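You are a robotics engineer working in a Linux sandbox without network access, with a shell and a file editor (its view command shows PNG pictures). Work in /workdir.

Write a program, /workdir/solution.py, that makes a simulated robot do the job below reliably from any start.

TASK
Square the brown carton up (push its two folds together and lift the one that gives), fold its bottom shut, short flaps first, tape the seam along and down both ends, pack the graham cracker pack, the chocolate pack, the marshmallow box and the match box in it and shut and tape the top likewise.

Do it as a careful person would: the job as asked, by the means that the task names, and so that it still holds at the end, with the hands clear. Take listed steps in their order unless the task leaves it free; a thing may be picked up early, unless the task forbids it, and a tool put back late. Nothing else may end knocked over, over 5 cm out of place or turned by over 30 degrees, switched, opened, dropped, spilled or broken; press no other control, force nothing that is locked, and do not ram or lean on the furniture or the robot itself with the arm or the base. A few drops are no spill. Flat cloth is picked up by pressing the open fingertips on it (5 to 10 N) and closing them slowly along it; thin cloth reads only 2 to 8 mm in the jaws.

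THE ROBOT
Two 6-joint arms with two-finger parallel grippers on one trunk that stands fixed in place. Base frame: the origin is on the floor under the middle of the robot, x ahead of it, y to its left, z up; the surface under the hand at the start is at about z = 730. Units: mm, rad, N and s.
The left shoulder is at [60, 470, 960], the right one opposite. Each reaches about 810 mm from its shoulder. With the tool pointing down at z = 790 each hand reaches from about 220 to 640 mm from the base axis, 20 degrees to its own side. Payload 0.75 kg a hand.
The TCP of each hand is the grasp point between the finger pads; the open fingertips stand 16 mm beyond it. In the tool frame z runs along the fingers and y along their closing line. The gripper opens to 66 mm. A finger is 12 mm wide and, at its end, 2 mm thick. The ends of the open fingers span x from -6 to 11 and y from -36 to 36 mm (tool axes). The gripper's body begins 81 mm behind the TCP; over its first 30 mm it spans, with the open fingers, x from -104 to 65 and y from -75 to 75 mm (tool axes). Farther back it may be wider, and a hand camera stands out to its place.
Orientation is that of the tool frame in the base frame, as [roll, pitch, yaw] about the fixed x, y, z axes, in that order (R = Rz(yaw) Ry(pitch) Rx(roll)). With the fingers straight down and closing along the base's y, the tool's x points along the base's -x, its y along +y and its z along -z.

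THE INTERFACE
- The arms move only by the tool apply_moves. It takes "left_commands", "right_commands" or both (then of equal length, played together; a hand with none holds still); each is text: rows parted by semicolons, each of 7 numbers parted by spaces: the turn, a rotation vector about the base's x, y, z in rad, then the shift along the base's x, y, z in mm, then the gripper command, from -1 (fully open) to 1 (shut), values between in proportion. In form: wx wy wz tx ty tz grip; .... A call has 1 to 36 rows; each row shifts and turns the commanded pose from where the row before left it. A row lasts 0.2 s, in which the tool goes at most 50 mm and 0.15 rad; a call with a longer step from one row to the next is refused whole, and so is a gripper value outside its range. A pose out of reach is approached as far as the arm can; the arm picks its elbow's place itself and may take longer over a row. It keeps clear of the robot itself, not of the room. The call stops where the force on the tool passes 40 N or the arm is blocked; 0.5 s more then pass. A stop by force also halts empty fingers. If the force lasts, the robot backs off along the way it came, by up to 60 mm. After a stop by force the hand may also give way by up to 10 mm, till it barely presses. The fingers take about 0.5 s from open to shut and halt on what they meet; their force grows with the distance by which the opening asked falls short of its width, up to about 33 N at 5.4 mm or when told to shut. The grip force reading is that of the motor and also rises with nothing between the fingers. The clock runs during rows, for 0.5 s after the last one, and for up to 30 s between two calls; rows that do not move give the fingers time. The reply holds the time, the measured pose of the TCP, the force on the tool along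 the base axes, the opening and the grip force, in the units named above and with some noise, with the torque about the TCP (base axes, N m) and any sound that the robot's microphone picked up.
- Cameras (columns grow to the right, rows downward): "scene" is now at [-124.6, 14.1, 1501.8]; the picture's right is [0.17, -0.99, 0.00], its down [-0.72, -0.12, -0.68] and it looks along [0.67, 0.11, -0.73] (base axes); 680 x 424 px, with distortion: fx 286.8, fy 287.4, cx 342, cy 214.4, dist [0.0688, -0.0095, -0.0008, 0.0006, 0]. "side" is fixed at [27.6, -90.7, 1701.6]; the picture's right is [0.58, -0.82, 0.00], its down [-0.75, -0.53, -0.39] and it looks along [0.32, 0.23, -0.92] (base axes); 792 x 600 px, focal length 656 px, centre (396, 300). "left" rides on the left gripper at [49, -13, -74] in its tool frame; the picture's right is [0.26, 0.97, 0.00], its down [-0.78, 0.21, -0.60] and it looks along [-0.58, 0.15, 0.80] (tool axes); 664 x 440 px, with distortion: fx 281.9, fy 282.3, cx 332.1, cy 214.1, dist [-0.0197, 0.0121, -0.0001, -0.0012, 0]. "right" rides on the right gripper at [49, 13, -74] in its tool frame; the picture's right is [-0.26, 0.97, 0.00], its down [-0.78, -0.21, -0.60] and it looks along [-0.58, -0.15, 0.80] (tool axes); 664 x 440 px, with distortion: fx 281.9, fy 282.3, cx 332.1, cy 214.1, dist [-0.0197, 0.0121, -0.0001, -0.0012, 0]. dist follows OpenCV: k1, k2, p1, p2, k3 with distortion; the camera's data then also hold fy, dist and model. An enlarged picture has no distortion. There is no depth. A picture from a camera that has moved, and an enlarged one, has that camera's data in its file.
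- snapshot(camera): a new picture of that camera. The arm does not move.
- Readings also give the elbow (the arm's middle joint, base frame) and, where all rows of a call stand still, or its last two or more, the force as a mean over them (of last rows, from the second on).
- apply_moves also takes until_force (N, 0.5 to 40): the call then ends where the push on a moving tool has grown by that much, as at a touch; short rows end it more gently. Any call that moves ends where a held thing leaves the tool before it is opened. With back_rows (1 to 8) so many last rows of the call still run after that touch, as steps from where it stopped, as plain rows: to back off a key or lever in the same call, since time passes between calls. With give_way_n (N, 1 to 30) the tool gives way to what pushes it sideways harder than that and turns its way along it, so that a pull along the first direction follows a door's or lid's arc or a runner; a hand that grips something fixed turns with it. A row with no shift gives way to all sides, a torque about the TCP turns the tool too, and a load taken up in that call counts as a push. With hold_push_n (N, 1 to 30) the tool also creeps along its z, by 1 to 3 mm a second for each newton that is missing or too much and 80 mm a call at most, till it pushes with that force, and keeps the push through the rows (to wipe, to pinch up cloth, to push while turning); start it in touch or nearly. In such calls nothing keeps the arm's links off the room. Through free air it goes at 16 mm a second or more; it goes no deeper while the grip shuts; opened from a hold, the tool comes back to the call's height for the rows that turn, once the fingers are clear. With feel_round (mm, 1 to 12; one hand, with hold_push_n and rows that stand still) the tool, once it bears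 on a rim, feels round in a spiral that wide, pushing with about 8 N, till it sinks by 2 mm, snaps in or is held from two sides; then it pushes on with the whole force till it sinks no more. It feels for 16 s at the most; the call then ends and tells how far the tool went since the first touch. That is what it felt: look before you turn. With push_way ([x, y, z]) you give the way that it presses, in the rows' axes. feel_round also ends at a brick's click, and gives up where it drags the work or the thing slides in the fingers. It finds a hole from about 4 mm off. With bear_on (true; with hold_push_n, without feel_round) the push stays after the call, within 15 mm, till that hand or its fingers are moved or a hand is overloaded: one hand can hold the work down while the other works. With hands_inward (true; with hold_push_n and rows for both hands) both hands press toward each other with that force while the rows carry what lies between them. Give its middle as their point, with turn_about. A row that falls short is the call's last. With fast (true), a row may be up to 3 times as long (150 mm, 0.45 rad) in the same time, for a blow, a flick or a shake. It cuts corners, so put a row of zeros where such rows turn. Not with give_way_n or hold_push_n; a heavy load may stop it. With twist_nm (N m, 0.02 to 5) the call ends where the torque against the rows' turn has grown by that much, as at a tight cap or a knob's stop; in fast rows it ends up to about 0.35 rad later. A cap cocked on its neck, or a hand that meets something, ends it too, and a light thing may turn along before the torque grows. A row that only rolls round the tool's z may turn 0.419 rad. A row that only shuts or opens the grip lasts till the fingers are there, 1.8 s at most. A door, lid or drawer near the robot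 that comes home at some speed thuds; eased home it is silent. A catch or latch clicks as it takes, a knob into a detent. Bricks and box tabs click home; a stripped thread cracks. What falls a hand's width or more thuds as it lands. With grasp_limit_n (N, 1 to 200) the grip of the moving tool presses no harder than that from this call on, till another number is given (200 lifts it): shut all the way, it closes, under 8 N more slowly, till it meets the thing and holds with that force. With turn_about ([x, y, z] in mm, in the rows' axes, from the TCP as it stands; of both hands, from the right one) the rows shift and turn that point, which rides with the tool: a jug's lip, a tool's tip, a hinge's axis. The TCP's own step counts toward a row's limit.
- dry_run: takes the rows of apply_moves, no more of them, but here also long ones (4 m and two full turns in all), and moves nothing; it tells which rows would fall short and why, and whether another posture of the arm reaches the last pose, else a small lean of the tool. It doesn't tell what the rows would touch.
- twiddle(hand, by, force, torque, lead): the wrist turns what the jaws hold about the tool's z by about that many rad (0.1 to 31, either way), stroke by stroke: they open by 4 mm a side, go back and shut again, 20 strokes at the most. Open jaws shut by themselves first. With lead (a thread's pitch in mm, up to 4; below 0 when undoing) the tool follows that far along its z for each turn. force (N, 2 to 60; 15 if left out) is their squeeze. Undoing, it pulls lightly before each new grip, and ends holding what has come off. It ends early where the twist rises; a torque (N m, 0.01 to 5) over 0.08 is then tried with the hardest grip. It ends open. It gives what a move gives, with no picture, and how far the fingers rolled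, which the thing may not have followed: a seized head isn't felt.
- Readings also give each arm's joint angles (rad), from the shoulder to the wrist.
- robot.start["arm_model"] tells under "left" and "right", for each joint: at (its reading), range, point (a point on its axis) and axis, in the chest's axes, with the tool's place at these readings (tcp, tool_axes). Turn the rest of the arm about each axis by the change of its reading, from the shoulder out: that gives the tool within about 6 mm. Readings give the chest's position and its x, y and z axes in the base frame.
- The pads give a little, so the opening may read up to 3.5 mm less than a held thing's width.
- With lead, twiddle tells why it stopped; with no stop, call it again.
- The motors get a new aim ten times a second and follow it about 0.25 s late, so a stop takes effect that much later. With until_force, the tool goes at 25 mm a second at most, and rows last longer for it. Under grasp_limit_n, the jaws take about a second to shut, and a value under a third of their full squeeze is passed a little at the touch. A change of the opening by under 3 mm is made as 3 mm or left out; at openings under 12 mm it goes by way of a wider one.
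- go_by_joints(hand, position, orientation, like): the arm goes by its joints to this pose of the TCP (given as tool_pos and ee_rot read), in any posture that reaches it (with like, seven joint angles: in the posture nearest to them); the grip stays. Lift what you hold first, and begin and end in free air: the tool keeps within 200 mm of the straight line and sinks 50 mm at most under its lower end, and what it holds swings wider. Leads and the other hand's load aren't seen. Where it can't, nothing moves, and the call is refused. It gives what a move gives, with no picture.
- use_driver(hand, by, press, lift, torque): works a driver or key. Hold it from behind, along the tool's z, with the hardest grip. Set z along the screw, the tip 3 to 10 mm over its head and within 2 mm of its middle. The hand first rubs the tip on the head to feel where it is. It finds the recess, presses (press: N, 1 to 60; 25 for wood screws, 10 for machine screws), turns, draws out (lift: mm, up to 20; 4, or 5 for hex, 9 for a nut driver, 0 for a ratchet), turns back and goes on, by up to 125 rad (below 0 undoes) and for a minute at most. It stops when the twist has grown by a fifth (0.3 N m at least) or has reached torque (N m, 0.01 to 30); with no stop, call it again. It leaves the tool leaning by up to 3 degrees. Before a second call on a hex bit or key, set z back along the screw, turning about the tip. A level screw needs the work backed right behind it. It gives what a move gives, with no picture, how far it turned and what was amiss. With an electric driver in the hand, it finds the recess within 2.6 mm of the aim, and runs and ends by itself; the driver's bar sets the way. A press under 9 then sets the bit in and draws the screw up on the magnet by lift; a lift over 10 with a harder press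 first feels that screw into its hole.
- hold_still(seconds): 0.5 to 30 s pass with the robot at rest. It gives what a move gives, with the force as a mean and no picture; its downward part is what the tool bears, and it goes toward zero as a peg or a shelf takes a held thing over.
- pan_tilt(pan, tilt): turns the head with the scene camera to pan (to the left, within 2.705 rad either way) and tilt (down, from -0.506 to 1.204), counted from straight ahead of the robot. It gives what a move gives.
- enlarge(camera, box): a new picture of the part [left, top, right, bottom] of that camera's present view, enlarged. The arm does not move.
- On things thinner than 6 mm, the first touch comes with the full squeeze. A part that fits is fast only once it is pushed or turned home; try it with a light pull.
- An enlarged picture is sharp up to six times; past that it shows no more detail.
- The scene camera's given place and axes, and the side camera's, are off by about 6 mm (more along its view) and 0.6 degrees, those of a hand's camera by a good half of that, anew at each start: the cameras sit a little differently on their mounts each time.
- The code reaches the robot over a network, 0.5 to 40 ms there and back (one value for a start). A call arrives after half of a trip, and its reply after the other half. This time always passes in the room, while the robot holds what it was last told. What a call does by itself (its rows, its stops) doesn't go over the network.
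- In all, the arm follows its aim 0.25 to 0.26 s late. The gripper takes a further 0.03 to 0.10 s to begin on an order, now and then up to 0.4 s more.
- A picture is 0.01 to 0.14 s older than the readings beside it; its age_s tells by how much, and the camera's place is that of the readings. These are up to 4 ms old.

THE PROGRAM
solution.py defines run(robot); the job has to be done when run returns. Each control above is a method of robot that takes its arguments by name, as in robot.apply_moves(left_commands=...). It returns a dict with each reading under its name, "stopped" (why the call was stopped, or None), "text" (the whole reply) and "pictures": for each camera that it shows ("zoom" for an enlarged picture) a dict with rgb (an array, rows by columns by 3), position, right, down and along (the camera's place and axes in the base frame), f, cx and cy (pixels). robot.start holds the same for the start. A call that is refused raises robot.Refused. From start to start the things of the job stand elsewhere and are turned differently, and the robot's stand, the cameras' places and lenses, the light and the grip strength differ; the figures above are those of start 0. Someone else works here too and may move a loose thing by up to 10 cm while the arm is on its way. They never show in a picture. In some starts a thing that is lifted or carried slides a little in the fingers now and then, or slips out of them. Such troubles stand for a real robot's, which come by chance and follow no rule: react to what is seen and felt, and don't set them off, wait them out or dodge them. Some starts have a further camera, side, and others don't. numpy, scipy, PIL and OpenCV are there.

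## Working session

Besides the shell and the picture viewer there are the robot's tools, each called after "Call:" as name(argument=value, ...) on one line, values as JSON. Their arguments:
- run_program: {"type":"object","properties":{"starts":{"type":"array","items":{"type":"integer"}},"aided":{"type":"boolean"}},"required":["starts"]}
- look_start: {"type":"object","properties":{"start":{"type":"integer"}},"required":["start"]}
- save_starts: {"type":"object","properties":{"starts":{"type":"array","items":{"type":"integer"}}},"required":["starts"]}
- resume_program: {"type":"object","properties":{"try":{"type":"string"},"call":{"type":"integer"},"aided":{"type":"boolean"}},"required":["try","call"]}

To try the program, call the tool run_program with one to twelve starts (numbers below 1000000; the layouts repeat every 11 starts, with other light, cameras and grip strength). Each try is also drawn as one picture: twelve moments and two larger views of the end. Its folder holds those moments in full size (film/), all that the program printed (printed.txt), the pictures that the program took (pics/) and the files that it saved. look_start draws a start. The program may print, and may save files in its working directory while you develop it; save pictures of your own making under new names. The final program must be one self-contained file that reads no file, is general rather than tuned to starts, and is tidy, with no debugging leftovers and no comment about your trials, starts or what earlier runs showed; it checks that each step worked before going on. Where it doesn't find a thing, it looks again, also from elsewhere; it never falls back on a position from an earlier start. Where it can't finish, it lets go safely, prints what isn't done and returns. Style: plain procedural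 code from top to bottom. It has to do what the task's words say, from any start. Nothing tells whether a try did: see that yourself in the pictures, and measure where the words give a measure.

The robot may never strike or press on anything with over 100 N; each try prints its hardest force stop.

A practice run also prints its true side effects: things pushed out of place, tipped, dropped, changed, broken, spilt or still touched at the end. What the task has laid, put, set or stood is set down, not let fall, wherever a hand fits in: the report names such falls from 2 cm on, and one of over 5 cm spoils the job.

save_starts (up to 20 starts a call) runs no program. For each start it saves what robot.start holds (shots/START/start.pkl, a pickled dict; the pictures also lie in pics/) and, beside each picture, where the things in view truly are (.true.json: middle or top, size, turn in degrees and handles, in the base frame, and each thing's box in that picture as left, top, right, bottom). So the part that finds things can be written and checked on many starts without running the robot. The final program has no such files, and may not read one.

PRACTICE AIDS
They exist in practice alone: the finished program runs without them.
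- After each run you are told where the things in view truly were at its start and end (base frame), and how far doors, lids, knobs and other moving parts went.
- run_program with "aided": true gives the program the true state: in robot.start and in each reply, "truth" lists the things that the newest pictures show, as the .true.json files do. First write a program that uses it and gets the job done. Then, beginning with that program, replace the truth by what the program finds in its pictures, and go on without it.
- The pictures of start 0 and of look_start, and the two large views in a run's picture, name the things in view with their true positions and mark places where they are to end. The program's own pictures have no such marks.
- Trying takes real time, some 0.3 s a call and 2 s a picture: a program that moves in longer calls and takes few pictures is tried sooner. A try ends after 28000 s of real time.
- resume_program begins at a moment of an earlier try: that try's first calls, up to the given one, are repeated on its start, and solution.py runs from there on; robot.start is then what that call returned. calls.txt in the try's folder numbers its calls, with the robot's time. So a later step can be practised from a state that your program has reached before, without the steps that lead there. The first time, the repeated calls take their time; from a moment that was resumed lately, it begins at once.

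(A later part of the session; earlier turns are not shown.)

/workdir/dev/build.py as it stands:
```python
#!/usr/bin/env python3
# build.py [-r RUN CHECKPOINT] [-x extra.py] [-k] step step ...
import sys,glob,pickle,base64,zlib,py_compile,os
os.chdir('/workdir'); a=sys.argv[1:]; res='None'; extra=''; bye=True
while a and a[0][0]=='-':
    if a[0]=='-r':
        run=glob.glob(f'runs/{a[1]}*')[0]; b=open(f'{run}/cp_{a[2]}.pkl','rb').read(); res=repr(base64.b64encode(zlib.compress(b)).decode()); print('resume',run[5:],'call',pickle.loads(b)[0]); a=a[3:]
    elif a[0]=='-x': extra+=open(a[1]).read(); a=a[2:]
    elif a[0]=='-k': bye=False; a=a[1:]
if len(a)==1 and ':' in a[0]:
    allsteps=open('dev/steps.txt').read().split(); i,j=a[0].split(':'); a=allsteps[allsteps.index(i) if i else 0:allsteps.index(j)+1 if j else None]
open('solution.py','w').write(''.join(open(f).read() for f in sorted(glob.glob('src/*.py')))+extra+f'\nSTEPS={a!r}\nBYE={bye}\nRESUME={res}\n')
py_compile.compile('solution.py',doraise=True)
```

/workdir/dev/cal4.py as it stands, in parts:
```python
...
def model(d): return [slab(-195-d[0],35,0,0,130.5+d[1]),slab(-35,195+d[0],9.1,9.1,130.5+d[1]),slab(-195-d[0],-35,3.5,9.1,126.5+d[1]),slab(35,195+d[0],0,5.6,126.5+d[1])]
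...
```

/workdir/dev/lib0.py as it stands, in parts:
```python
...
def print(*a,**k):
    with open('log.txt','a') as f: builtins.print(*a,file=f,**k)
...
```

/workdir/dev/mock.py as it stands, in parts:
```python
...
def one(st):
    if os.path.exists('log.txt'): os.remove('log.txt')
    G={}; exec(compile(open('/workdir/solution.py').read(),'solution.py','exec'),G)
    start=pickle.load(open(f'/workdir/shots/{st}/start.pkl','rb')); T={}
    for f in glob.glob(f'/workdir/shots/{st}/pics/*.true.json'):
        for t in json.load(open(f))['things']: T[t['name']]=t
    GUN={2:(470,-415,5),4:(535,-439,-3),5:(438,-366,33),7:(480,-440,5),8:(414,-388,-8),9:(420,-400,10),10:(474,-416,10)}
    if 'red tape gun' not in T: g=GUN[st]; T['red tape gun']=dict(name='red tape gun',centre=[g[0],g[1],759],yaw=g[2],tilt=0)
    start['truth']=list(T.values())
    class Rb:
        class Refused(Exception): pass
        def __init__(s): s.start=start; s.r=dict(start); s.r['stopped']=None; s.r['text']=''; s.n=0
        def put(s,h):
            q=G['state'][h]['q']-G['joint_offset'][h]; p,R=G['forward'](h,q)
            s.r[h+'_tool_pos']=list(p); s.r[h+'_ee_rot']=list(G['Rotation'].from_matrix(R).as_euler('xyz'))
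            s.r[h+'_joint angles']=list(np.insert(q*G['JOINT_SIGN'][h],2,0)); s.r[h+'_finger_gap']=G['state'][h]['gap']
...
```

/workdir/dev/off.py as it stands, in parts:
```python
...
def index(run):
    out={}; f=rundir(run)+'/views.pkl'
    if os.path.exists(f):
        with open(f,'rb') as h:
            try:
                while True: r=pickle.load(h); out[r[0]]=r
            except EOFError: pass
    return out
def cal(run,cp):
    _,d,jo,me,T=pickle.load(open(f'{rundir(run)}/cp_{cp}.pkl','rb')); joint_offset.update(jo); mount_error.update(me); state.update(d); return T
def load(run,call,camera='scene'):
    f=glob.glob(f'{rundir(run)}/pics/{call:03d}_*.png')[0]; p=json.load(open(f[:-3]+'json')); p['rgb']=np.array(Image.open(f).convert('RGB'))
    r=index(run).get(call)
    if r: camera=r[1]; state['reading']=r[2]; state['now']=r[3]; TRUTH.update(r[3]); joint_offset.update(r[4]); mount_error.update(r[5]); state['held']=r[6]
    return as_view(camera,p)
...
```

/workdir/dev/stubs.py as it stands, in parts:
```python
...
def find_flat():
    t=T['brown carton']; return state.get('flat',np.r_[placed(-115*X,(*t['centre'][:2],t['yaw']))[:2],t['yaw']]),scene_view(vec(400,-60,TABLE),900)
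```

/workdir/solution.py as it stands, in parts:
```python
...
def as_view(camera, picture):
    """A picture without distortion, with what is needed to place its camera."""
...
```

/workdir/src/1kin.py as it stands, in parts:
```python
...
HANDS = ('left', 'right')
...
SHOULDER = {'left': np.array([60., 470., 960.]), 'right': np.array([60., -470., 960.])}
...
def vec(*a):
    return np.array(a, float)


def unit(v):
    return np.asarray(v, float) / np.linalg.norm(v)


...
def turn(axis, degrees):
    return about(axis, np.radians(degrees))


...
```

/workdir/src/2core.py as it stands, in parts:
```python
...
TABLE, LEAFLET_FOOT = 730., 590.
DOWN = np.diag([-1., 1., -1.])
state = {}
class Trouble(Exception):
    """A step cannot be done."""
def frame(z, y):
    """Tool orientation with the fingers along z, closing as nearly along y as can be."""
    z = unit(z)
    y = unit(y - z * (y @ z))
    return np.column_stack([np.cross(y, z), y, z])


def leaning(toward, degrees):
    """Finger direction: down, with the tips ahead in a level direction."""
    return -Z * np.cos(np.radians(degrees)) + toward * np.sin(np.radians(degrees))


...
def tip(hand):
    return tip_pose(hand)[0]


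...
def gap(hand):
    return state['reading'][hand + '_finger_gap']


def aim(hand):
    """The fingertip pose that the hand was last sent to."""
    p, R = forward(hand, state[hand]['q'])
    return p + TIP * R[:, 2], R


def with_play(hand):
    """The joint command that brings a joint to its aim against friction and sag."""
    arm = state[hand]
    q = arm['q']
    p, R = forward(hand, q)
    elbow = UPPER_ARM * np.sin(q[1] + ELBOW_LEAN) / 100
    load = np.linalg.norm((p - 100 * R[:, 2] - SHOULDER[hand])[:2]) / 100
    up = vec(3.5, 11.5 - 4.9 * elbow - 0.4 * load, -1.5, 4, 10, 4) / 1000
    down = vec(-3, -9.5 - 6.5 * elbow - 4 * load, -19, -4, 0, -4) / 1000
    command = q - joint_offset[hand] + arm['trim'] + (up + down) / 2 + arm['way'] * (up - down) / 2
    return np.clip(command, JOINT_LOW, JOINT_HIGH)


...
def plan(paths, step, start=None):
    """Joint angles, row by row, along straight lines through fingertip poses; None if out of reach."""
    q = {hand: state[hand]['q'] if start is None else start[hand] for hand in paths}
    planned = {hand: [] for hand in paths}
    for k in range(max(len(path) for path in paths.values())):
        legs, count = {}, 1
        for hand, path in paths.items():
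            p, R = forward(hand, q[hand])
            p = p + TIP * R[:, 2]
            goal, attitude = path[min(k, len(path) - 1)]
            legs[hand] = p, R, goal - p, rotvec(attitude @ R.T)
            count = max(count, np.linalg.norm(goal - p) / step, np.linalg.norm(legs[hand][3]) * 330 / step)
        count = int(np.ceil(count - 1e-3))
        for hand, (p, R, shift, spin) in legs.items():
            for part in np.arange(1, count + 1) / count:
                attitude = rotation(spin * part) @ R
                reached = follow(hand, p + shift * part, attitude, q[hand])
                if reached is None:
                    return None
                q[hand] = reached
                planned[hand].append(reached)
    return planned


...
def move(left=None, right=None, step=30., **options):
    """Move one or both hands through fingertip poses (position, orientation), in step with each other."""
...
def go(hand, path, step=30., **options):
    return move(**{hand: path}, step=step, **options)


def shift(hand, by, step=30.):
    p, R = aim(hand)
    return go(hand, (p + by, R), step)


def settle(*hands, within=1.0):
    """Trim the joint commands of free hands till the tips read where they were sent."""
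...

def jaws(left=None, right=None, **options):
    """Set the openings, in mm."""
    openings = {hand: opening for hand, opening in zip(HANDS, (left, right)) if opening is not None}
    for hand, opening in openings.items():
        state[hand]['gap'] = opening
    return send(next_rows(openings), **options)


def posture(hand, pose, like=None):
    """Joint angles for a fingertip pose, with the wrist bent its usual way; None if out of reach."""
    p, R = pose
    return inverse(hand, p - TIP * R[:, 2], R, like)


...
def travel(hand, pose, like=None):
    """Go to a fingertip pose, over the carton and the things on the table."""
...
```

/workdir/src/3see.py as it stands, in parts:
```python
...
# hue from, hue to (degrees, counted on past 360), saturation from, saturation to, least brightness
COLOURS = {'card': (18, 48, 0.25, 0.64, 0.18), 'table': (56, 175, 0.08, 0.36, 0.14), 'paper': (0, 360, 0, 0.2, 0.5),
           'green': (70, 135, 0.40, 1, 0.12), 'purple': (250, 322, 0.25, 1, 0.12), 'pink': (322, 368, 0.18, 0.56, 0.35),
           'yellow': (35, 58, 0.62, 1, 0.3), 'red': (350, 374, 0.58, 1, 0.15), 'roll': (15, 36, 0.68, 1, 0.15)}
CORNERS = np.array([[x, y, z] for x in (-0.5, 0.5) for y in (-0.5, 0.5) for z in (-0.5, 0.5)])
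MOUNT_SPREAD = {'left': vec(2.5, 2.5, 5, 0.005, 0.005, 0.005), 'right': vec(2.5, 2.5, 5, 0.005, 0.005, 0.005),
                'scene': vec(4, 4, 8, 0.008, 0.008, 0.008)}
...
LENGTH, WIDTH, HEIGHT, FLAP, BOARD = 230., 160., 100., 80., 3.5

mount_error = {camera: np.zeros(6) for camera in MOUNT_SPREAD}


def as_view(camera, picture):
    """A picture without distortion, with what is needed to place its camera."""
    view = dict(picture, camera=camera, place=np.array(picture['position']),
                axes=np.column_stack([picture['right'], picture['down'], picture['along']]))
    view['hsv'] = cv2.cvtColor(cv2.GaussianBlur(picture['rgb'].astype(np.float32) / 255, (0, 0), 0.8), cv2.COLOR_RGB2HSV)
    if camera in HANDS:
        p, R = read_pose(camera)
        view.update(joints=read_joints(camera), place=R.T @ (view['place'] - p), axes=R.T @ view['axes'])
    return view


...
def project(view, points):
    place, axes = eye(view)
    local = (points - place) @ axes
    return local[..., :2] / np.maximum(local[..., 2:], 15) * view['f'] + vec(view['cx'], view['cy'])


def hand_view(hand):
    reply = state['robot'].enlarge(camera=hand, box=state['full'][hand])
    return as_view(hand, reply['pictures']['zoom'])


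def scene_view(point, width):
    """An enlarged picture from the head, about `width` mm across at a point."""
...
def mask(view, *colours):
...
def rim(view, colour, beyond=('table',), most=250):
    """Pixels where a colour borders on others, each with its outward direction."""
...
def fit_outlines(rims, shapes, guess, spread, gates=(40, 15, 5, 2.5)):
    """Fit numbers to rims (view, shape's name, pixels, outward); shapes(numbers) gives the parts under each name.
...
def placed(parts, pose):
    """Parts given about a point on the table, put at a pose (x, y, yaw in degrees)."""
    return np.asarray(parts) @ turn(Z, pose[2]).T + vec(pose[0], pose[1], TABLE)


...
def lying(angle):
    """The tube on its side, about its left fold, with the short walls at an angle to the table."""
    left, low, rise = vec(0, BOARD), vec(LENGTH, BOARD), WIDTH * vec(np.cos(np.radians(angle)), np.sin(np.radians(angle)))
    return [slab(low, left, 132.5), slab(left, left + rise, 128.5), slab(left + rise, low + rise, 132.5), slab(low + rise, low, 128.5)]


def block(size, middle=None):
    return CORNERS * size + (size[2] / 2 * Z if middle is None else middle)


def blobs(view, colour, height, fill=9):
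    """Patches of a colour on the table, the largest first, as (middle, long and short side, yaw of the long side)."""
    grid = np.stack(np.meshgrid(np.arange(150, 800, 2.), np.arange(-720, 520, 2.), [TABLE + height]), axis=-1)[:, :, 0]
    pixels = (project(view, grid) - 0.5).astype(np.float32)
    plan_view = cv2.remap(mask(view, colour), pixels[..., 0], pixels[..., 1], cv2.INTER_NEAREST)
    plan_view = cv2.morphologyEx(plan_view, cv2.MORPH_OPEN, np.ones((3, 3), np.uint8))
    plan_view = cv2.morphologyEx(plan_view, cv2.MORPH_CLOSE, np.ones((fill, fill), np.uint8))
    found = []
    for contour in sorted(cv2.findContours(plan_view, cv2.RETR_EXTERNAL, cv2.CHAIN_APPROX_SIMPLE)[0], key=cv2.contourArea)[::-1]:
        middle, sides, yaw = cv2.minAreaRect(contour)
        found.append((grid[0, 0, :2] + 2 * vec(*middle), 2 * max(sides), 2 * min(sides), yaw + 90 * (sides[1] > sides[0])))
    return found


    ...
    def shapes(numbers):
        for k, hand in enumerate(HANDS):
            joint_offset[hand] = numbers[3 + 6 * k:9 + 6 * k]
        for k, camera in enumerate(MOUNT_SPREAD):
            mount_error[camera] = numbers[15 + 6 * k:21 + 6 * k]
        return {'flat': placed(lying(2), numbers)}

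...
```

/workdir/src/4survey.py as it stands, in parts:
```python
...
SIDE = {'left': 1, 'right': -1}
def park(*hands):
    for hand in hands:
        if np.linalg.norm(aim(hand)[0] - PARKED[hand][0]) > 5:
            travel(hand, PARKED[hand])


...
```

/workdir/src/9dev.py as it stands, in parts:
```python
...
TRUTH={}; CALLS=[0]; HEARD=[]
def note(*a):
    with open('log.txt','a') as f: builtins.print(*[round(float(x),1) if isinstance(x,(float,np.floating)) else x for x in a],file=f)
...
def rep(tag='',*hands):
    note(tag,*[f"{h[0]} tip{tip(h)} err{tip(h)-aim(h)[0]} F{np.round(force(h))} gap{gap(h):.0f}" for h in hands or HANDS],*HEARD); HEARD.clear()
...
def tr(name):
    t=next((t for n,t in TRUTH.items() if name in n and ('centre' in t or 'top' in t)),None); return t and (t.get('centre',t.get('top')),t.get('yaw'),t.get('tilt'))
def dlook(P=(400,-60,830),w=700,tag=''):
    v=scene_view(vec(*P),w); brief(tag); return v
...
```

View /workdir/pics/m.png

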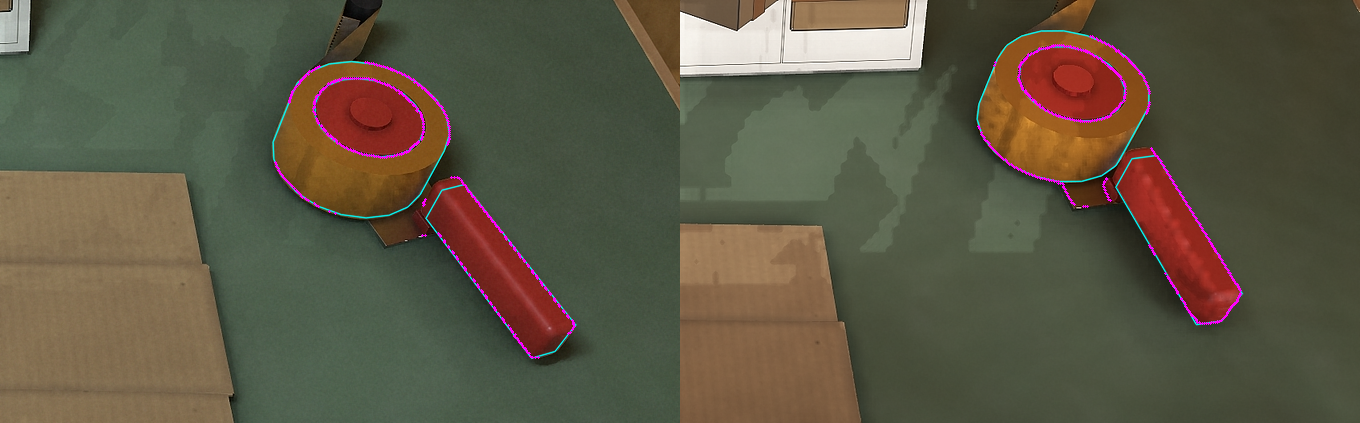

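```bash
cd /workdir && python3 - <<'E'
s=open('src/2core.py').read()
s=s.replace('''def with_play(hand):''','''def lag(hand):
    """How far the fingertips are held back from their aim."""
    return aim(hand)[0] - tip(hand)


def with_play(hand):''')
s=s.replace('''def jaws(left=None''','''def creep(ways, most, give=4., step=2.):
    """Advance hands, each along its own way, till they bear on something; whether all did."""
    for _ in range(int(most / step)):
        if not move(**{hand: (aim(hand)[0] + step * way, aim(hand)[1]) for hand, way in ways.items()}):
            return False
        ways = {hand: way for hand, way in ways.items() if lag(hand) @ way < give}
        if not ways:
            return True
    return False


def raised(pose, height):
    return pose[0] + height * Z, pose[1]


def together(poses):
    """Paths for both hands from a list of poses for both."""
    return {hand: [pose[hand] for pose in poses] for hand in HANDS}


def need(condition, trouble):
    if not condition:
        raise Trouble(trouble)


def jaws(left=None''')
open('src/2core.py','w').write(s)
s=open('src/3see.py').read()
s=s.replace("'table': (56, 175, 0.08, 0.36, 0.14)","'table': (56, 175, 0.08, 0.36, 0.11)")
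s=s.replace('''def blobs(view''','''def share(view, parts, *colours):
    """How much of the parts' picture has one of these colours."""
    inside = np.zeros(view['rgb'].shape[:2], np.uint8)
    for flat in project(view, np.asarray(parts)):
        cv2.fillConvexPoly(inside, cv2.convexHull(np.clip(flat, -5000, 5000).astype(np.int32)), 1)
    return (mask(view, *colours) & inside).sum() / max(inside.sum(), 1)


def blobs(view''')
open('src/3see.py','w').write(s)
E
cat > src/5things.py <<'E'


# ---------------------------------------------------------------- the gun and the packs on the table

PACKS = {'chocolate pack': ('purple', vec(125, 50, 26)), 'match box': ('yellow', vec(85, 48, 26)),
         'graham cracker pack': ('green', vec(125, 55, 40)), 'marshmallow box': ('pink', vec(105, 56, 42))}
PACK_SQUEEZE, FULL_SQUEEZE = 8, 200
HUB, ROLLER = vec(34.5, 7.5, 29), vec(141.5, -50.5, 29)
RING = [vec(np.cos(a), np.sin(a), 0) for a in np.linspace(0, 2 * np.pi, 20, endpoint=False)]
HANDLE = [[x, -18 + y * b, 29 + z * c] for x in (-152, -27) for b, c in ((11, 11), (5, 17)) for y in (-1, 1) for z in (-1, 1)]
# A model lists the colour, the colours it may border on and the convex parts of each of a thing's pieces.
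GUN = [('roll', ('table', 'paper'), [[HUB + 54.5 * r + z * Z for r in RING for z in (-24, 24)]]),
       ('red', ('roll',), [[HUB + 37 * r + z * Z for r in RING for z in (23, 24)]]),
       ('red', ('table', 'card'), [HANDLE])]
GUN_DOCK = vec(470, -455, 55)
# A grip is the fingertips' place and the tool's orientation in the thing's own frame.
SHOVE_GRIP = vec(-60, -18, 13), DOWN
WORK_GRIP = vec(-60, -18, 15), turn(Y, -45) @ DOWN @ turn(Z, 180)


def locate(model, view, guess):
    """The pose of a thing that lies near a guess, and how well it fits; None if it is not there."""
    rims = [(view, k, *rim(view, colour, beyond)) for k, (colour, beyond, _) in enumerate(model)]
    pose, doubt, count = fit_outlines(rims, lambda pose: [placed(parts, pose) for *_, parts in model], guess, (20, 20, 10))
    parts = placed(model[-1][2], pose)
    there = share(view, parts, model[-1][0]) > 0.3 and share(view, parts, 'table') < 0.12 and doubt.max() < 3
    note('   locate', view['camera'], model[-1][0], pose, doubt, count, np.round(100 * vec(share(view, parts, model[-1][0]), share(view, parts, 'table'))))
    return (pose, count) if there and count > 50 else (None, 0)


def find_gun():
    for centre, width in ((vec(480, -420, TABLE), 650), (vec(450, -250, TABLE), 1100)):
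        view = scene_view(centre, width)
        patches = blobs(view, 'red', 45, fill=3)[:4]
        hubs = [middle for middle, long, short, _ in patches if 55 < short and long < 100]
        handles = [middle for middle, long, short, _ in patches if long > 70 and short < 0.6 * long]
        for hub, handle in ((a, b) for a in hubs for b in handles if 80 < np.linalg.norm(a - b) < 170):
            yaw = np.degrees(np.arctan2(*(hub - handle)[::-1])) - 11
            pose, _ = locate(GUN, view, np.r_[hub - (turn(Z, yaw) @ HUB)[:2], yaw])
            if pose is not None:
                return pose
    raise Trouble('the tape gun is not in sight')


def pack_model(name, size):
    return [(PACKS[name][0], ('table', 'card'), [block(size)])]


def find_pack(name, view):
    """The pose of a pack on the table, and its length, width and height as it lies."""
    colour, size = PACKS[name]
    for middle, long, _, yaw in blobs(view, colour, size[2] / 2)[:2]:
        fits = [(*locate(pack_model(name, size[order]), view, np.r_[middle, yaw]), size[order])
                for order in ([0, 1, 2], [0, 2, 1]) if long > 40]
        if any(count for _, count, _ in fits):
            pose, _, size = max(fits, key=lambda fit: fit[1])
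            return pose, size
    raise Trouble('the %s is not in sight' % name)


def gripping(pose, grip, height=0.):
    return placed(grip[0], pose) + height * Z, turn(Z, pose[2]) @ grip[1]


def take(hand, model, pose, grip, width, squeeze, like=None):
    """Look closely at a thing, from ever nearer, and shut the fingers on it. Returns its pose."""
    jaws(**{hand: 66})
    for height in (110, 65, 65, 65):
        travel(hand, gripping(pose, grip, height), like)
        settle(hand)
        before, (pose, _) = pose, locate(model, hand_view(hand), pose)
        need(pose is not None, 'a thing is not where it was')
        if height < 100 and np.abs(pose - before).max() < 4:
            break
    go(hand, gripping(pose, grip, 36), step=15)
    settle(hand, within=0.7)
    for height in (24, 12, 0):
        need(go(hand, gripping(pose, grip, height), step=6) and lag(hand)[2] > -5, 'the fingers came down on something')
    settle(hand)
    jaws(**{hand: 0}, grasp_limit_n=squeeze)
    rep('   took', hand)
    need(abs(gap(hand) - width) < 5, 'the fingers missed their grip')
    return pose


def let_go(hand, opening=66):
    jaws(**{hand: opening}, grasp_limit_n=FULL_SQUEEZE)
    shift(hand, 80 * Z, step=15)


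def shove_gun(goal):
    """Slide the gun over the table to a pose, and note where it came from."""
    for _ in range(3):
        pose = find_gun()
        if 'gun home' in state and np.all(np.abs(pose - goal) < (20, 20, 8)):
            return
        pose = take('right', GUN, pose, SHOVE_GRIP, 22, FULL_SQUEEZE)
        note('   gun', pose, tr('tape gun'))
        state.setdefault('gun home', pose)
        go('right', [gripping(pose + (goal - pose) * part, SHOVE_GRIP, 1) for part in np.linspace(0, 1, 7)[1:]], step=12)
        settle('right', within=2)
        let_go('right')
        park('right')
    raise Trouble('the tape gun does not stay where it is put')


def pack_grips(pose, size, leans=(0,), rolls=(0,)):
    """Grips across a pack's width that the left hand can reach, the most upright first."""
    tilts = sorted(((lean, roll) for lean in leans for roll in rolls), key=lambda tilt: abs(tilt[0]) + 3 * abs(tilt[1]))
    grips = [(vec(0, 0, max(size[2] - 20, 10)), turn(Y, lean) @ turn(X, roll) @ DOWN @ turn(Z, flip))
             for lean, roll in tilts for flip in (0, 180)]
    margins = [shift * 14 * unit(placed(0 * Z, pose) * vec(1, 1, 0) - SHOULDER['left'] * vec(1, 1, 0)) for shift in (0, 1)]
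    return [grip for grip in grips if all(posture('left', (p + margin, R)) is not None for margin in margins
                                          for p, R in (gripping(pose, grip), gripping(pose, grip, 110)))]


def packs_view():
    return scene_view(vec(440, 200, TABLE), 850)


def fetch(name):
    """Move a pack that lies in the carton's way, or too far off for an upright grip, to a free place."""
    for _ in range(3):
        view = packs_view()
        pose, size = find_pack(name, view)
        corners = placed(block(size), pose)
        note('  ', name, pose, size, tr(name))
        if pack_grips(pose, size) and not np.any((corners[:, 0] < 530) & (corners[:, 1] < 125)):
            return pose, size
        spots = [vec(x, y, pose[2] + (yaw - pose[2] + 90) % 180 - 90) for x in range(300, 560, 20) for y in range(170, 440, 20) for yaw in (0, 90)]
        spots = [spot for spot in spots if placed(block(size), spot)[:, 1].min() > 140 and pack_grips(spot, size)]
        spots = [spot for spot in spots if share(view, placed([block(size * vec(1, 1, 0) + vec(24, 36, 1))], spot), 'table') > 0.95]
        ways = ((grip, spot) for grip in pack_grips(pose, size, range(-30, 31, 10), (0, -6, 6, -11, 11))
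                for spot in sorted(spots, key=lambda spot: np.linalg.norm(spot - pose))
                if plan({'left': [gripping(pose, grip, 70), gripping(spot, grip, 70), gripping(spot, grip)]}, 30,
                        {'left': posture('left', gripping(pose, grip))}))
        grip, spot = next(ways, (None, None))
        need(grip, 'there is no way to move the ' + name)
        pose = take('left', pack_model(name, size), pose, grip, size[1], PACK_SQUEEZE)
        note('   to', spot, 'grip', grip[1][:, 2])
        need(go('left', [gripping(pose, grip, 70), gripping(spot, grip, 70), gripping(spot, grip, 12)], step=15), 'the %s slipped' % name)
        go('left', gripping(spot, grip, 1), step=5)
        let_go('left')
        park('left')
    raise Trouble('the %s does not stay where it is put' % name)


def make_room():
    shove_gun(GUN_DOCK)
    for name in PACKS:
        fetch(name)
E
cat > src/6square.py <<'E'


# ---------------------------------------------------------------- squaring the carton up

BENCH = vec(385, 55, -90)


def edgewise(toward, lean):
    """Tool orientation that leans on the fingers' edge, the tips ahead and the camera on top."""
    return frame(leaning(toward, lean), np.cross(toward, Z) * -1) @ turn(Z, 180 * (frame(leaning(toward, lean), np.cross(Z, toward))[:, 0] @ toward < 0))


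def find_tube(guess):
    """The lying tube's pose and the angle of its short walls, which are near a guess."""
    view = scene_view(placed(vec(140, 0, 60), guess), 750)
    rims = [(view, 0, *rim(view, 'card', ('table', 'paper')))]
    fits = [fit_outlines(rims, lambda numbers: [placed(lying(numbers[3]), numbers)], guess + vec(0, 0, 0, more), (20, 20, 5, 15))
            for more in (0, -25, 15)]
    numbers, doubt, count = max(fits, key=lambda fit: fit[2])
    note('   tube', numbers, doubt, count, len(rims[0][2]), 'true', true_tube())
    need(count > 0.4 * len(rims[0][2]) and doubt.max() < 4, 'the carton is not where it was')
    return numbers


def drag():
    """Slide the flat carton under two fingertips to where both hands can work on it."""
    for _ in range(4):
        flat = find_flat()[0]
        note('   flat', flat, true_tube())
        if np.all(np.abs(flat - BENCH) < (12, 12, 4)):
            return flat
        for lean in (10, 14, 18, 22):
            tips = [{hand: (placed(vec(along, 0, 10), flat + (BENCH - flat) * part), edgewise(-SIDE[hand] * Y, lean))
                     for hand, along in zip(HANDS, (35, 325))} for part in np.linspace(0, 1, 6)]
            if all(posture(hand, (p - 12 * SIDE[hand] * Y, R)) is not None for pair in tips for hand, (p, R) in pair.items()):
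                break
        jaws(0, 0)
        for hand in HANDS:
            travel(hand, raised(tips[0][hand], 70))
        move(**{hand: raised(tips[0][hand], 8) for hand in HANDS}, step=15)
        need(creep({hand: -Z for hand in HANDS}, 30, give=6), 'the fingers do not find the carton')
        rep('   on it')
        depth = {hand: (aim(hand)[0] - tips[0][hand][0])[2] for hand in HANDS}
        move(**{hand: [raised(pair[hand], depth[hand]) for pair in tips[1:]] for hand in HANDS}, step=10)
        rep('   dragged')
        move(**{hand: raised(tips[-1][hand], 70) for hand in HANDS}, step=10)
        park(*HANDS)
    raise Trouble('the flat carton does not follow the fingers')


def squeeze_open(flat, height):
    """Push the folds together, the right one at a height, and lift that one. Returns the path of its hand if it gave."""
    across = turn(Z, flat[2]) @ X
    stop, fold = placed(-13 * X, flat), placed((LENGTH + WIDTH + 13) * X, flat)
    hook = frame(leaning(-across, 25), across)
    hook = min((hook, hook @ turn(Z, 180)), key=lambda R: -R[0, 0])
    outer = 33 * hook[:, 1] * np.sign(hook[:, 1] @ across)
    ready = {'left': (stop + 10 * Z, edgewise(across, 18)), 'right': (fold - outer + 10 * Z, hook)}
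    jaws(0, 66)
    for hand in HANDS:
        travel(hand, raised(ready[hand], 90))
    move(**ready, step=20)
    settle(*HANDS)
    need(creep({hand: -Z for hand in HANDS}, 26), 'the fingers do not find the table')
    rep('   table')
    table = tip('right')[2]
    go('right', ((fold - outer) * vec(1, 1, 0) + (table + height) * Z, hook), step=5)
    settle('right', within=0.5)
    need(creep({'right': -across}, 50, step=2.5), 'the fingers do not find the folds')
    rep('   folds')
    stop, hinge, span = aim('left')[0], tip('right') - WIDTH * across - 5.6 * Z, np.linalg.norm(tip('right') + outer - tip('left'))
    note('   height', tip('right')[2] - table, 'span', span)

    def lifted(angle, push):
        return hinge + (WIDTH - push) * (np.cos(np.radians(angle)) * across + np.sin(np.radians(angle)) * Z), hook

    def backing(push, lean=18):
        return stop + push * across + (lean - 18) * 0.2 * Z, edgewise(across, lean)

    gave = move(left=[backing(8), backing(14), backing(14), backing(11)],
                right=[lifted(3, 11), lifted(7, 18), lifted(14, 18), lifted(24, 14)], step=3)
    rep('   24'); note('   span', np.linalg.norm(tip('right') + outer - tip('left')) - span)
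    if gave and np.linalg.norm(tip('right') + outer - tip('left')) < span - 4:
        return lifted, backing
    move(left=backing(-6), right=lifted(1, -8), step=8)
    return None


def square():
    """Open the flat carton, and bend it past square for long enough that it rests square."""
    for height in (10, 8.5, 11.5, 7, 10):
        flat = drag()
        paths = squeeze_open(flat, height)
        if paths:
            break
        move(**{hand: raised(aim(hand), 90) for hand in HANDS})
        park(*HANDS)
    need(paths, 'the folds do not give')
    lifted, backing = paths
    move(left=[backing(6, 26), backing(5, 35)], right=[lifted(32, 12), lifted(45, 11)], step=8)
    go('right', [lifted(angle, push) for angle, push in ((55, 11), (65, 12), (75, 14), (84, 16), (90, 17))], step=8)
    rep('   90'); dlook(tag='90'); note(true_tube())
    go('left', [raised(backing(-6, 35), 8), raised(backing(-30, 30), 70), raised(backing(-170, 18), 220)], step=15)
    rep('   off'); dlook(tag='off'); note(true_tube())
    go('right', [lifted(angle, push) for angle, push in ((98, 17), (106, 15), (114, 12), (122, 9), (130, 7), (137, 6))], step=8)
    rep('   135'); dlook(tag='135'); note(true_tube())
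    state['robot'].hold_still(seconds=10)
    shift('right', 130 * Z, step=25)
    park(*HANDS)
    state['tube'] = find_tube(np.r_[flat, 90])
E
python3 - <<'E'
s=open('/workdir/src/6square.py').read()
a=s.index('    return frame(leaning(toward, lean), np.cross(toward, Z)'); b=s.index('\n',a)
s=s[:a]+"    return frame(leaning(toward, lean), np.cross(toward, Z))"+s[b:]
open('/workdir/src/6square.py','w').write(s)
s=open('/workdir/src/9dev.py').read()
s=s.replace("def dlook(","""def true_tube():
    t=TRUTH.get('brown carton'); w=state.get('now',{}).get('brown carton left wall') or state.get('now',{}).get('brown carton right wall')
    return t and np.r_[placed(-115*X,(*t['centre'][:2],t['yaw']))[:2],t['yaw'],w['now'] if w else -1,t['tilt']]
def dlook(""")
open('/workdir/src/9dev.py','w').write(s)
E
cat > dev/t1.py <<'E'
exec(open('/workdir/dev/off.py').read())
print(edgewise(-Y,18))
import time
for run,g,p in (('083_start0',74,73),('083_start9',73,72)):
    T=cal(run,'touches'); v=load(run,g); scene_view=lambda *a: v; t=time.time()
    print(find_gun(),T['red tape gun']['centre'],T['red tape gun']['yaw']); v=load(run,p)
    for n in PACKS: print(n,find_pack(n,v),T[n]['centre'],T[n]['yaw'])
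    print(time.time()-t)
E
python3 -W ignore dev/t1.py
```

```text
[[ 0.  -1.  -0. ]
 [-1.   0.  -0.3]
 [ 0.3  0.  -1. ]]
   locate scene red [ 482.9 -443.6   15. ] [0.3 0.3 0.2] 478 [99.  0.]
[ 482.9 -443.6   15. ] [476.0, -451.0, 759.0] 14.0
   locate scene purple [386.9 175.4 101.3] [0.4 0.4 0.6] 164 [73.  3.]
   locate scene purple [380.7 174.3 101.2] [0.4 0.4 0.7] 159 [75.  2.]
chocolate pack (array([386.9, 175.4, 101.3]), array([125.,  50.,  26.])) [383.0, 172.0, 743.0] -79.0
   locate scene yellow [544.8 142.9 142.8] [0.8 0.6 1.5] 145 [90.  2.]
   locate scene yellow [539.  136.4 139.4] [0.8 0.7 1.3] 140 [87.  9.]
match box (array([544.8, 142.9, 142.8]), array([85., 48., 26.])) [539.0, 140.0, 743.0] 140.0
   locate scene green [300.6 341.3 108.4] [0.5 0.5 1. ] 90 [72. 22.]
   locate scene green [293.5 338.9 108.3] [0.5 0.7 0.9] 76 [73. 22.]Traceback (most recent call last):
  File "/workdir/dev/t1.py", line 7, in <module>
    for n in PACKS: print(n,find_pack(n,v),T[n]['centre'],T[n]['yaw'])
                            ~~~~~~~~~^^^^^
  File "<string>", line 684, in find_pack
Trouble: the graham cracker pack is not in sight
```

```bash
cd /workdir && python3 - <<'E'
s=open('src/3see.py').read()
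s=s.replace("    return (mask(view, *colours) & inside).sum() / max(inside.sum(), 1)","    return (cv2.medianBlur(mask(view, *colours), 9) & inside).sum() / max(inside.sum(), 1)")
open('src/3see.py','w').write(s)
s=open('src/5things.py').read()
a=s.index('def pack_model'); b=s.index('def gripping')
s=s[:a]+'''def pack_model(name):
    colour, size = PACKS[name]
    return [(colour, ('table', 'card'), [block(size)])]


def find_pack(name, view):
    colour, size = PACKS[name]
    for middle, _, _, yaw in blobs(view, colour, size[2] / 2)[:2]:
        for more in (0, 30, -30, 90):
            pose = locate(pack_model(name), view, np.r_[middle, yaw + more])
            if pose is not None:
                return pose
    raise Trouble('the %s is not in sight' % name)


'''+s[b:]
s=s.replace("return (pose, count) if there and count > 50 else (None, 0)","return pose if there and count > 50 else None").replace("a guess, and how well it fits; None","a guess; None")
s=s.replace("pose, _ = locate(GUN","pose = locate(GUN").replace("before, (pose, _) = pose,","before, pose = pose,")
s=s.replace("pose, size = find_pack(name, view)","pose = find_pack(name, view)").replace("pack_model(name, size)","pack_model(name)").replace("return pose, size","return pose")
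s=s.replace('''to a free place."""
''','''to a free place."""
    size = PACKS[name][1]
''').replace("note('  ', name, pose, size, tr(name))","note('  ', name, pose, tr(name))")
s=s.replace("unit(placed(0 * Z, pose) * vec(1, 1, 0) - SHOULDER['left'] * vec(1, 1, 0))","unit(np.r_[pose[:2] - SHOULDER['left'][:2], 0])")
open('src/5things.py','w').write(s)
E
python3 -W ignore dev/t1.py
cat > dev/stubs.py <<'E'
def fit_outlines(rims,shapes,guess,spread,gates=None):
    shapes(np.asarray(guess,float)); return np.asarray(guess,float),np.asarray(spread,float)*.02,200*len(rims)
def calibrate(views,flat): return np.r_[flat,np.zeros(30)],np.zeros(33),200*len(views)
def rim(*a,**k): return np.zeros((100,2)),np.zeros((100,2))
W={n:np.r_[t['centre'][:2],t['yaw']] for n,t in T.items() if 'size' in t and 'centre' in t}
W['flat']=np.r_[placed(-115*X,W['brown carton'])[:2],W['brown carton'][2]]; seen={}
def find_flat():
    seen['flat']=seen.get('flat',0)+1
    return (BENCH if seen.get('dragged') else W['flat']),scene_view(vec(400,-60,TABLE),900)
def locate(model,view,guess): return np.asarray(guess,float)
def find_gun(): return seen.get('gun',W['red tape gun'])
def find_pack(name,view): seen['pack']=name; return W[name]
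def share(view,parts,*c):
    p=np.asarray(parts)[0]; r=cv2.minAreaRect(p[:,:2].astype(np.float32))
    return float(all(cv2.rotatedRectangleIntersection(r,(tuple(W[n][:2]),tuple(PACKS[n][1][:2]),W[n][2]))[0]==0 for n in PACKS))
def creep(ways,most,give=4.,step=2.):
    if give==6: seen['dragged']=1
    move(**{h:(aim(h)[0]+w*min(most/2,14),aim(h)[1]) for h,w in ways.items()}); return True
_need=need
def need(c,t):
    if not c and not any(k in t for k in ('missed','do not give')): _need(c,t)
_let=let_go; _take=take
def take(hand,model,pose,grip,*a,**k): seen['grip']=grip; return _take(hand,model,pose,grip,*a,**k)
def let_go(hand,*a,**k):
    p,R=aim(hand); K=R@seen['grip'][1].T; pose=np.r_[(p-K@seen['grip'][0])[:2],np.degrees(np.arctan2(K[1,0],K[0,0]))]
    if hand=='right': seen['gun']=pose
    else: W[seen['pack']]=pose
    _let(hand,*a,**k)
E
python3 dev/build.py survey make_room square && python3 -W ignore dev/mock.py all
```

```text
[[ 0.  -1.  -0. ]
 [-1.   0.  -0.3]
 [ 0.3  0.  -1. ]]
   locate scene red [ 482.9 -443.6   15. ] [0.3 0.3 0.2] 478 [99.  0.]
[ 482.9 -443.6   15. ] [476.0, -451.0, 759.0] 14.0
   locate scene purple [386.9 175.4 101.3] [0.4 0.4 0.6] 164 [73.  3.]
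chocolate pack [386.9 175.4 101.3] [383.0, 172.0, 743.0] -79.0
   locate scene yellow [544.8 142.9 142.8] [0.8 0.6 1.5] 145 [90.  2.]
match box [544.8 142.9 142.8] [539.0, 140.0, 743.0] 140.0
   locate scene green [300.6 341.3 108.4] [0.5 0.5 1. ] 90 [76. 19.]
   locate scene green [300.5 341.2 108.9] [0.6 0.5 1.1] 89 [77. 18.]
   locate scene green [300.7 341.3 108. ] [0.5 0.5 1. ] 90 [76. 19.]
   locate scene green [306.5 313.  196.2] [19.2  5.8  2.1] 6 [48. 49.]
0 ["FAILED Trouble('a pose is out of reach') move:265 < square:877 < <module>:1"] 83 moves 209.1 s
1 ["FAILED Trouble('a pose is out of reach') move:265 < square:877 < <module>:1"] 69 moves 195.1 s
2 ["FAILED KeyError('red tape gun') find_gun:11 < shove_gun:719 < make_room:775 < <module>:1"] 27 moves 100.9 s
3 ["FAILED Trouble('a pose is out of reach') move:265 < square:877 < <module>:1"] 69 moves 185.5 s
4 ["FAILED KeyError('red tape gun') find_gun:11 < shove_gun:719 < make_room:775 < <module>:1"] 27 moves 95.7 s
5 ["FAILED KeyError('red tape gun') find_gun:11 < shove_gun:719 < make_room:775 < <module>:1"] 26 moves 98.4 s
6 ["FAILED Trouble('a pose is out of reach') move:265 < square:877 < <module>:1"] 57 moves 169.9 s
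7 ["FAILED KeyError('red tape gun') find_gun:11 < shove_gun:719 < make_room:775 < <module>:1"] 28 moves 110.0 s
8 ["FAILED KeyError('red tape gun') find_gun:11 < shove_gun:719 < make_room:775 < <module>:1"] 28 moves 109.8 s
9 ["FAILED KeyError('red tape gun') find_gun:11 < shove_gun:719 < make_room:775 < <module>:1"] 29 moves 104.3 s
10 ["FAILED KeyError('red tape gun') find_gun:11 < shove_gun:719 < make_room:775 < <module>:1"] 27 moves 98.5 sTraceback (most recent call last):
  File "/workdir/dev/t1.py", line 7, in <module>
    for n in PACKS: print(n,find_pack(n,v),T[n]['centre'],T[n]['yaw'])
                            ~~~~~~~~~^^^^^
  File "<string>", line 683, in find_pack
Trouble: the graham cracker pack is not in sight
```

```bash
cd /workdir && sed -i "s/if 'size' in t and 'centre' in t}/if 'yaw' in t and 'centre' in t}/" dev/stubs.py && sed -n 877p solution.py; cat > dev/t2.py <<'E'
exec(open('/workdir/dev/off.py').read())
for st in range(11):
    S=pickle.load(open(f'shots/{st}/start.pkl','rb')); state['reading']=S; T={}
    for f in glob.glob(f'shots/{st}/pics/*.true.json'):
        for t in json.load(open(f))['things']: T[t['name']]=t
    for cam in ('scene','left'):
        p=dict(S['pictures'][cam]); K=np.array([[p['f'],0,p['cx']],[0,p['f'],p['cy']],[0,0,1]]); p['rgb']=cv2.undistort(p['rgb'],K,np.array(p['dist'])); v=as_view(cam,p)
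        h,s,b=cv2.split(v['hsv']); m=(h>56)&(h<175)&(s>.05)&(b>.11)
        t=T['graham cracker pack']; ins=np.zeros(h.shape,np.uint8); fl=project(v,placed(block(vec(110,40,34)),(*t['centre'][:2],t['yaw'])))
        cv2.fillConvexPoly(ins,cv2.convexHull(np.clip(fl,-3000,3000).astype(np.int32)),1); g=m&(ins>0); m&=cv2.dilate(ins,np.ones((21,21)))==0
        P=lambda a,q: np.percentile(a,q).round().astype(int) if a.size>50 else None
        print(st,cam,'table H',P(h[m],[5,50,95]),'S',P(100*s[m],[2,50,98]),'V',P(100*b[m],[2,50]),'graham H',P(h[g],[10,50,90]),'S',P(100*s[g],[10,30,50,90]))
E
python3 -W ignore dev/t2.py
```

```text
    move(left=[backing(6, 26), backing(5, 35)], right=[lifted(32, 12), lifted(45, 11)], step=8)
0 scene table H [ 73 116 150] S [ 5 20 30] V [12 27] graham H [ 98 101 111] S [32 39 44 54]
0 left table H [ 85 103 112] S [13 18 22] V [24 41] graham H None S None
1 scene table H [ 68  95 112] S [10 18 27] V [15 29] graham H [80 87 99] S [32 37 43 54]
1 left table H [ 88 102 116] S [12 17 23] V [15 36] graham H [ 82  97 101] S [19 30 45 58]
2 scene table H [ 64  76 100] S [16 27 32] V [22 36] graham H [84 88 92] S [27 38 44 54]
2 left table H [68 85 90] S [ 7 24 30] V [32 59] graham H [80 88 92] S [25 31 41 58]
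3 scene table H [ 65  90 107] S [10 18 25] V [21 32] graham H [88 92 95] S [28 35 43 54]
3 left table H [ 84 100 112] S [12 16 20] V [21 38] graham H [102 115 143] S [ 6  9 15 26]
4 scene table H [65 87 99] S [ 7 25 34] V [16 32] graham H [86 93 98] S [36 46 50 61]
4 left table H [77 91 95] S [21 24 29] V [18 33] graham H None S None
5 scene table H [61 82 91] S [12 23 33] V [17 34] graham H [78 87 90] S [25 34 41 56]
5 left table H [72 79 83] S [20 24 28] V [26 41] graham H None S None
6 scene table H [ 63  89 106] S [11 19 29] V [15 27] graham H [ 88  95 104] S [25 32 40 50]
6 left table H [ 91 104 118] S [11 18 22] V [22 36] graham H None S None
7 scene table H [ 75 118 144] S [ 7 19 28] V [15 27] graham H [ 99 101 112] S [31 38 43 53]
7 left table H [ 86 121 134] S [ 7 17 22] V [15 38] graham H None S None
8 scene table H [57 78 92] S [11 23 34] V [18 31] graham H [79 86 91] S [36 43 49 59]
8 left table H [71 86 96] S [15 20 25] V [19 36] graham H None S None
9 scene table H [ 60  81 100] S [12 22 31] V [22 32] graham H [84 89 99] S [30 37 44 56]
9 left table H [ 80 104 116] S [13 18 24] V [18 36] graham H [117 118 120] S [28 30 31 33]
10 scene table H [60 77 90] S [ 6 27 36] V [16 26] graham H [85 90 98] S [31 41 49 61]
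10 left table H [69 78 83] S [21 26 30] V [22 35] graham H [73 87 96] S [23 25 36 53]
```

```bash
cd /workdir && cat > dev/t2.py <<'E'
exec(open('/workdir/dev/off.py').read())
fs=[f'shots/{st}/pics/'+sorted(x for x in os.listdir(f'shots/{st}/pics') if x.endswith('scene.png'))[0] for st in range(11)]+['runs/083_start0/pics/073_zoom.png','runs/083_start9/pics/072_zoom.png']+sorted(glob.glob('runs/081_start*/pics/0[1-5]1_zoom.png'))[:9]
rows=[]
for f in fs:
    rgb=cv2.GaussianBlur(np.array(Image.open(f).convert('RGB')).astype(np.float32)/255,(0,0),.8)
    if 'scene' in f: rgb=rgb[130:300,200:560]
    h,s,b=cv2.split(cv2.cvtColor(rgb,cv2.COLOR_RGB2HSV)); m=(h>56)&(h<175)&(s>.08)&(s<.36)&(b>.11); c=(h>18)&(h<48)&(s>.25)&(s<.6)&(b>.25)
    t=np.median(rgb[m]/rgb[m][:,1:2],axis=0); k=np.median(rgb[c]/rgb[c][:,1:2],axis=0); rows.append(np.r_[t[[0,2]],k[[0,2]],(k/t)[[0,2]]])
np.set_printoptions(precision=3); rows=np.array(rows); print(rows[:,:].round(2)); print(rows.mean(0),rows.std(0)/rows.mean(0))
E
python3 -W ignore dev/t2.py
```

```text
[[0.82 0.82 1.2  0.74 1.46 0.9 ]
 [0.89 0.84 1.3  0.75 1.46 0.89]
 [0.9  0.76 1.29 0.67 1.43 0.89]
 [0.91 0.82 1.32 0.74 1.44 0.91]
 [0.87 0.76 1.28 0.68 1.47 0.89]
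 [0.9  0.77 1.31 0.69 1.45 0.9 ]
 [0.89 0.82 1.3  0.74 1.46 0.9 ]
 [0.83 0.84 1.22 0.75 1.46 0.89]
 [0.92 0.77 1.33 0.69 1.45 0.9 ]
 [0.91 0.79 1.33 0.71 1.46 0.89]
 [0.91 0.74 1.32 0.66 1.46 0.9 ]
 [0.81 0.83 1.16 0.74 1.44 0.9 ]
 [0.9  0.79 1.32 0.71 1.47 0.9 ]
 [0.87 0.83 1.28 0.73 1.46 0.88]
 [0.87 0.82 1.28 0.73 1.46 0.89]
 [0.93 0.74 1.34 0.67 1.43 0.91]
 [0.93 0.76 1.35 0.67 1.45 0.89]
 [0.93 0.75 1.33 0.68 1.42 0.91]
 [0.92 0.8  1.34 0.72 1.46 0.9 ]
 [0.92 0.81 1.33 0.72 1.45 0.9 ]
 [0.93 0.81 1.34 0.72 1.44 0.89]]
[0.894 0.793 1.299 0.71  1.452 0.896] [0.04  0.039 0.038 0.038 0.009 0.008]
```

```bash
cd /workdir && python3 - <<'E'
s=open('src/3see.py').read()
s=s.replace("'table': (56, 175, 0.08, 0.36, 0.11)","'table': (60, 150, 0.09, 0.31, 0.11)").replace("'green': (70, 135, 0.40, 1, 0.12)","'green': (70, 135, 0.35, 1, 0.12)")
s=s.replace("""    view['hsv'] = cv2.cvtColor(cv2.GaussianBlur(picture['rgb'].astype(np.float32) / 255, (0, 0), 0.8), cv2.COLOR_RGB2HSV)
""","""    rgb = cv2.GaussianBlur(picture['rgb'].astype(np.float32) / 255, (0, 0), 0.8)
    hue, saturation, brightness = cv2.split(cv2.cvtColor(rgb, cv2.COLOR_RGB2HSV))
    table = rgb[(hue > 56) & (hue < 175) & (saturation > 0.08) & (saturation < 0.36) & (brightness > 0.15)]
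    if len(table) > 0.05 * hue.size:
        balance[camera] = TABLE_TINT / np.median(table / table[:, 1:2], axis=0)
    view['hsv'] = cv2.cvtColor(rgb * balance.get(camera, 1), cv2.COLOR_RGB2HSV)
""")
s=s.replace("CORNERS =","TABLE_TINT = np.float32([0.894, 1, 0.793])\nCORNERS =")
s=s.replace("for camera in MOUNT_SPREAD}\n","for camera in MOUNT_SPREAD}\nbalance = {}\n")
s=s.replace('"""A picture without distortion, with what is needed to place its camera."""','"""A picture with its colours balanced on the table, and with what is needed to place its camera."""')
open('src/3see.py','w').write(s)
E
python3 -W ignore dev/t1.py | grep -v "^ *\[\[\|^ \["; cat > dev/t2.py <<'E'
exec(open('/workdir/dev/off.py').read())
a=-Y
for L in ((385,55),(385,40),(370,40)):
  print(L,[(lean,posture('left',(vec(*L,732)-8*a,edgewise(a,lean))) is not None) for lean in (18,26,30,35)], posture('left',(vec(*L,732)-8*a,edgewise(a,18))).round(2).tolist())
E
python3 -W ignore dev/t2.py
```

```text
   locate scene red [ 483.1 -443.8   15. ] [0.3 0.3 0.2] 515 [99.  0.]
[ 483.1 -443.8   15. ] [476.0, -451.0, 759.0] 14.0
   locate scene purple [386.8 175.4 101.3] [0.4 0.4 0.7] 164 [74.  2.]
chocolate pack [386.8 175.4 101.3] [383.0, 172.0, 743.0] -79.0
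   locate scene yellow [544.5 143.6 141.2] [0.7 0.6 1.4] 184 [91.  1.]
match box [544.5 143.6 141.2] [539.0, 140.0, 743.0] 140.0
   locate scene green [299.5 341.  109. ] [0.4 0.4 0.7] 195 [88.  3.]
graham cracker pack [299.5 341.  109. ] [295.0, 337.0, 750.0] -72.0
   locate scene pink [480.6 312.2  30.2] [0.6 0.4 0.6] 189 [97.  0.]
marshmallow box [480.6 312.2  30.2] [476.0, 308.0, 751.0] -150.0
0.32353711128234863
   locate scene red [ 515.1 -465.4    7.8] [0.4 0.3 0.2] 476 [98.  0.]
[ 515.1 -465.4    7.8] [511.0, -470.0, 759.0] 7.0
   locate scene purple [378.6 246.3  92.2] [0.7 0.5 0.9] 125 [71.  2.]
chocolate pack [378.6 246.3  92.2] [377.0, 244.0, 743.0] -89.0
   locate scene yellow [540.9  74.8  76.3] [0.6 0.6 1.3] 130 [89.  0.]
match box [540.9  74.8  76.3] [540.0, 73.0, 743.0] 76.0
   locate scene green [298.4 314.7  79.2] [0.3 0.5 0.5] 142 [79. 10.]
graham cracker pack [298.4 314.7  79.2] [296.0, 313.0, 750.0] 79.0
   locate scene pink [545.3 271.2 117. ] [0.5 0.4 0.7] 227 [95.  0.]
marshmallow box [545.3 271.2 117. ] [545.0, 270.0, 751.0] -63.0
0.3223268985748291
(385, 55) [(18, True), (26, True), (30, True), (35, True)] [-0.81, 0.75, 1.56, -0.37, 0.64, -2.1]
(385, 40) [(18, True), (26, True), (30, True), (35, True)] [-0.83, 0.78, 1.5, -0.35, 0.66, -2.15]
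(370, 40) [(18, True), (26, True), (30, True), (35, True)] [-0.85, 0.75, 1.55, -0.35, 0.63, -2.16]
```

```bash
cd /workdir && sed -i "s/share(view, parts, 'table') < 0.12/share(view, parts, 'table') < 0.2/" src/5things.py && python3 - <<'E'
s=open('/workdir/src/2core.py').read()
s=s.replace("""                if reached is None:
                    return None
                q[hand] = reached""","""                if reached is None:
                    note('   unreachable', hand, p + shift * part, attitude[:, 2], np.round(q[hand], 2).tolist()) if start is None and step < 30 else 0
                    return None
                q[hand] = reached""")
open('/workdir/src/2core.py','w').write(s)
E
python3 dev/build.py survey make_room square && python3 -W ignore dev/mock.py 0 v | tail -12 | cut -c1-200
```

```text
   on it l tip[389.6  50.8 734. ] err[ 0. -0.  0.] F[0. 0. 0.] gap0 r tip[ 369.4 -238.5  734. ] err[-0. -0.  0.] F[-0. -0. -0.] gap0
   dragged l tip[385.  20. 734.] err[-0.  0.  0.] F[0. 0. 0.] gap0 r tip[ 385. -270.  734.] err[-0. -0. -0.] F[-0. -0. -0.] gap0
   flat [385.  55. -90.] [392.   85.7 -94.    2.    0. ]
   table l tip[385.  68. 727.] err[ 0. -0.  0.] F[0. 0. 0.] gap0 r tip[ 385.  -318.1  740.9] err[ 0. -0.  0.] F[-0. -0. -0.] gap66
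   folds l tip[385.  68. 727.] err[ 0. -0.  0.] F[0. 0. 0.] gap0 r tip[ 385.  -304.1  750.9] err[ 0. -0.  0.] F[-0. -0. -0.] gap66
   height 10.0 span 402.1
   24 l tip[385.  57. 727.] err[0. 0. 0.] F[0. 0. 0.] gap0 r tip[ 385.  -277.5  804.7] err[ 0. -0. -0.] F[-0. -0. -0.] gap66
   span -32.2
   unreachable right [ 385.  -261.   835.3] [-0.   0.4 -0.9] [0.34, 0.24, 2.1, 0.63, 0.75, 3.02]
FAILED Trouble('a pose is out of reach') move:266 < square:885 < <module>:1
   T failed C[384, -29, 732] yaw-94 tilt0 lw=2
```

```bash
cd /workdir && python3 - <<'E'
s=open('/workdir/src/6square.py').read()
s=s.replace("""    hook = frame(leaning(-across, 25), across)
    hook = min((hook, hook @ turn(Z, 180)), key=lambda R: -R[0, 0])
    outer = 33 * hook[:, 1] * np.sign(hook[:, 1] @ across)
""","""    hook = frame(leaning(-across, 25), -across)
    outer = -33 * hook[:, 1]
""")
open('/workdir/src/6square.py','w').write(s)
E
python3 dev/build.py survey make_room square && python3 -W ignore dev/mock.py all
```

```text
0 ok 90 moves 231.2 s
1 ok 76 moves 217.2 s
2 ok 103 moves 255.7 s
3 ok 76 moves 207.6 s
4 ok 76 moves 209.2 s
5 ok 62 moves 183.4 s
6 ok 64 moves 192.0 s
7 ok 78 moves 224.4 s
8 ok 64 moves 199.6 s
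9 ok 78 moves 213.2 s
10 ok 76 moves 208.6 s
```

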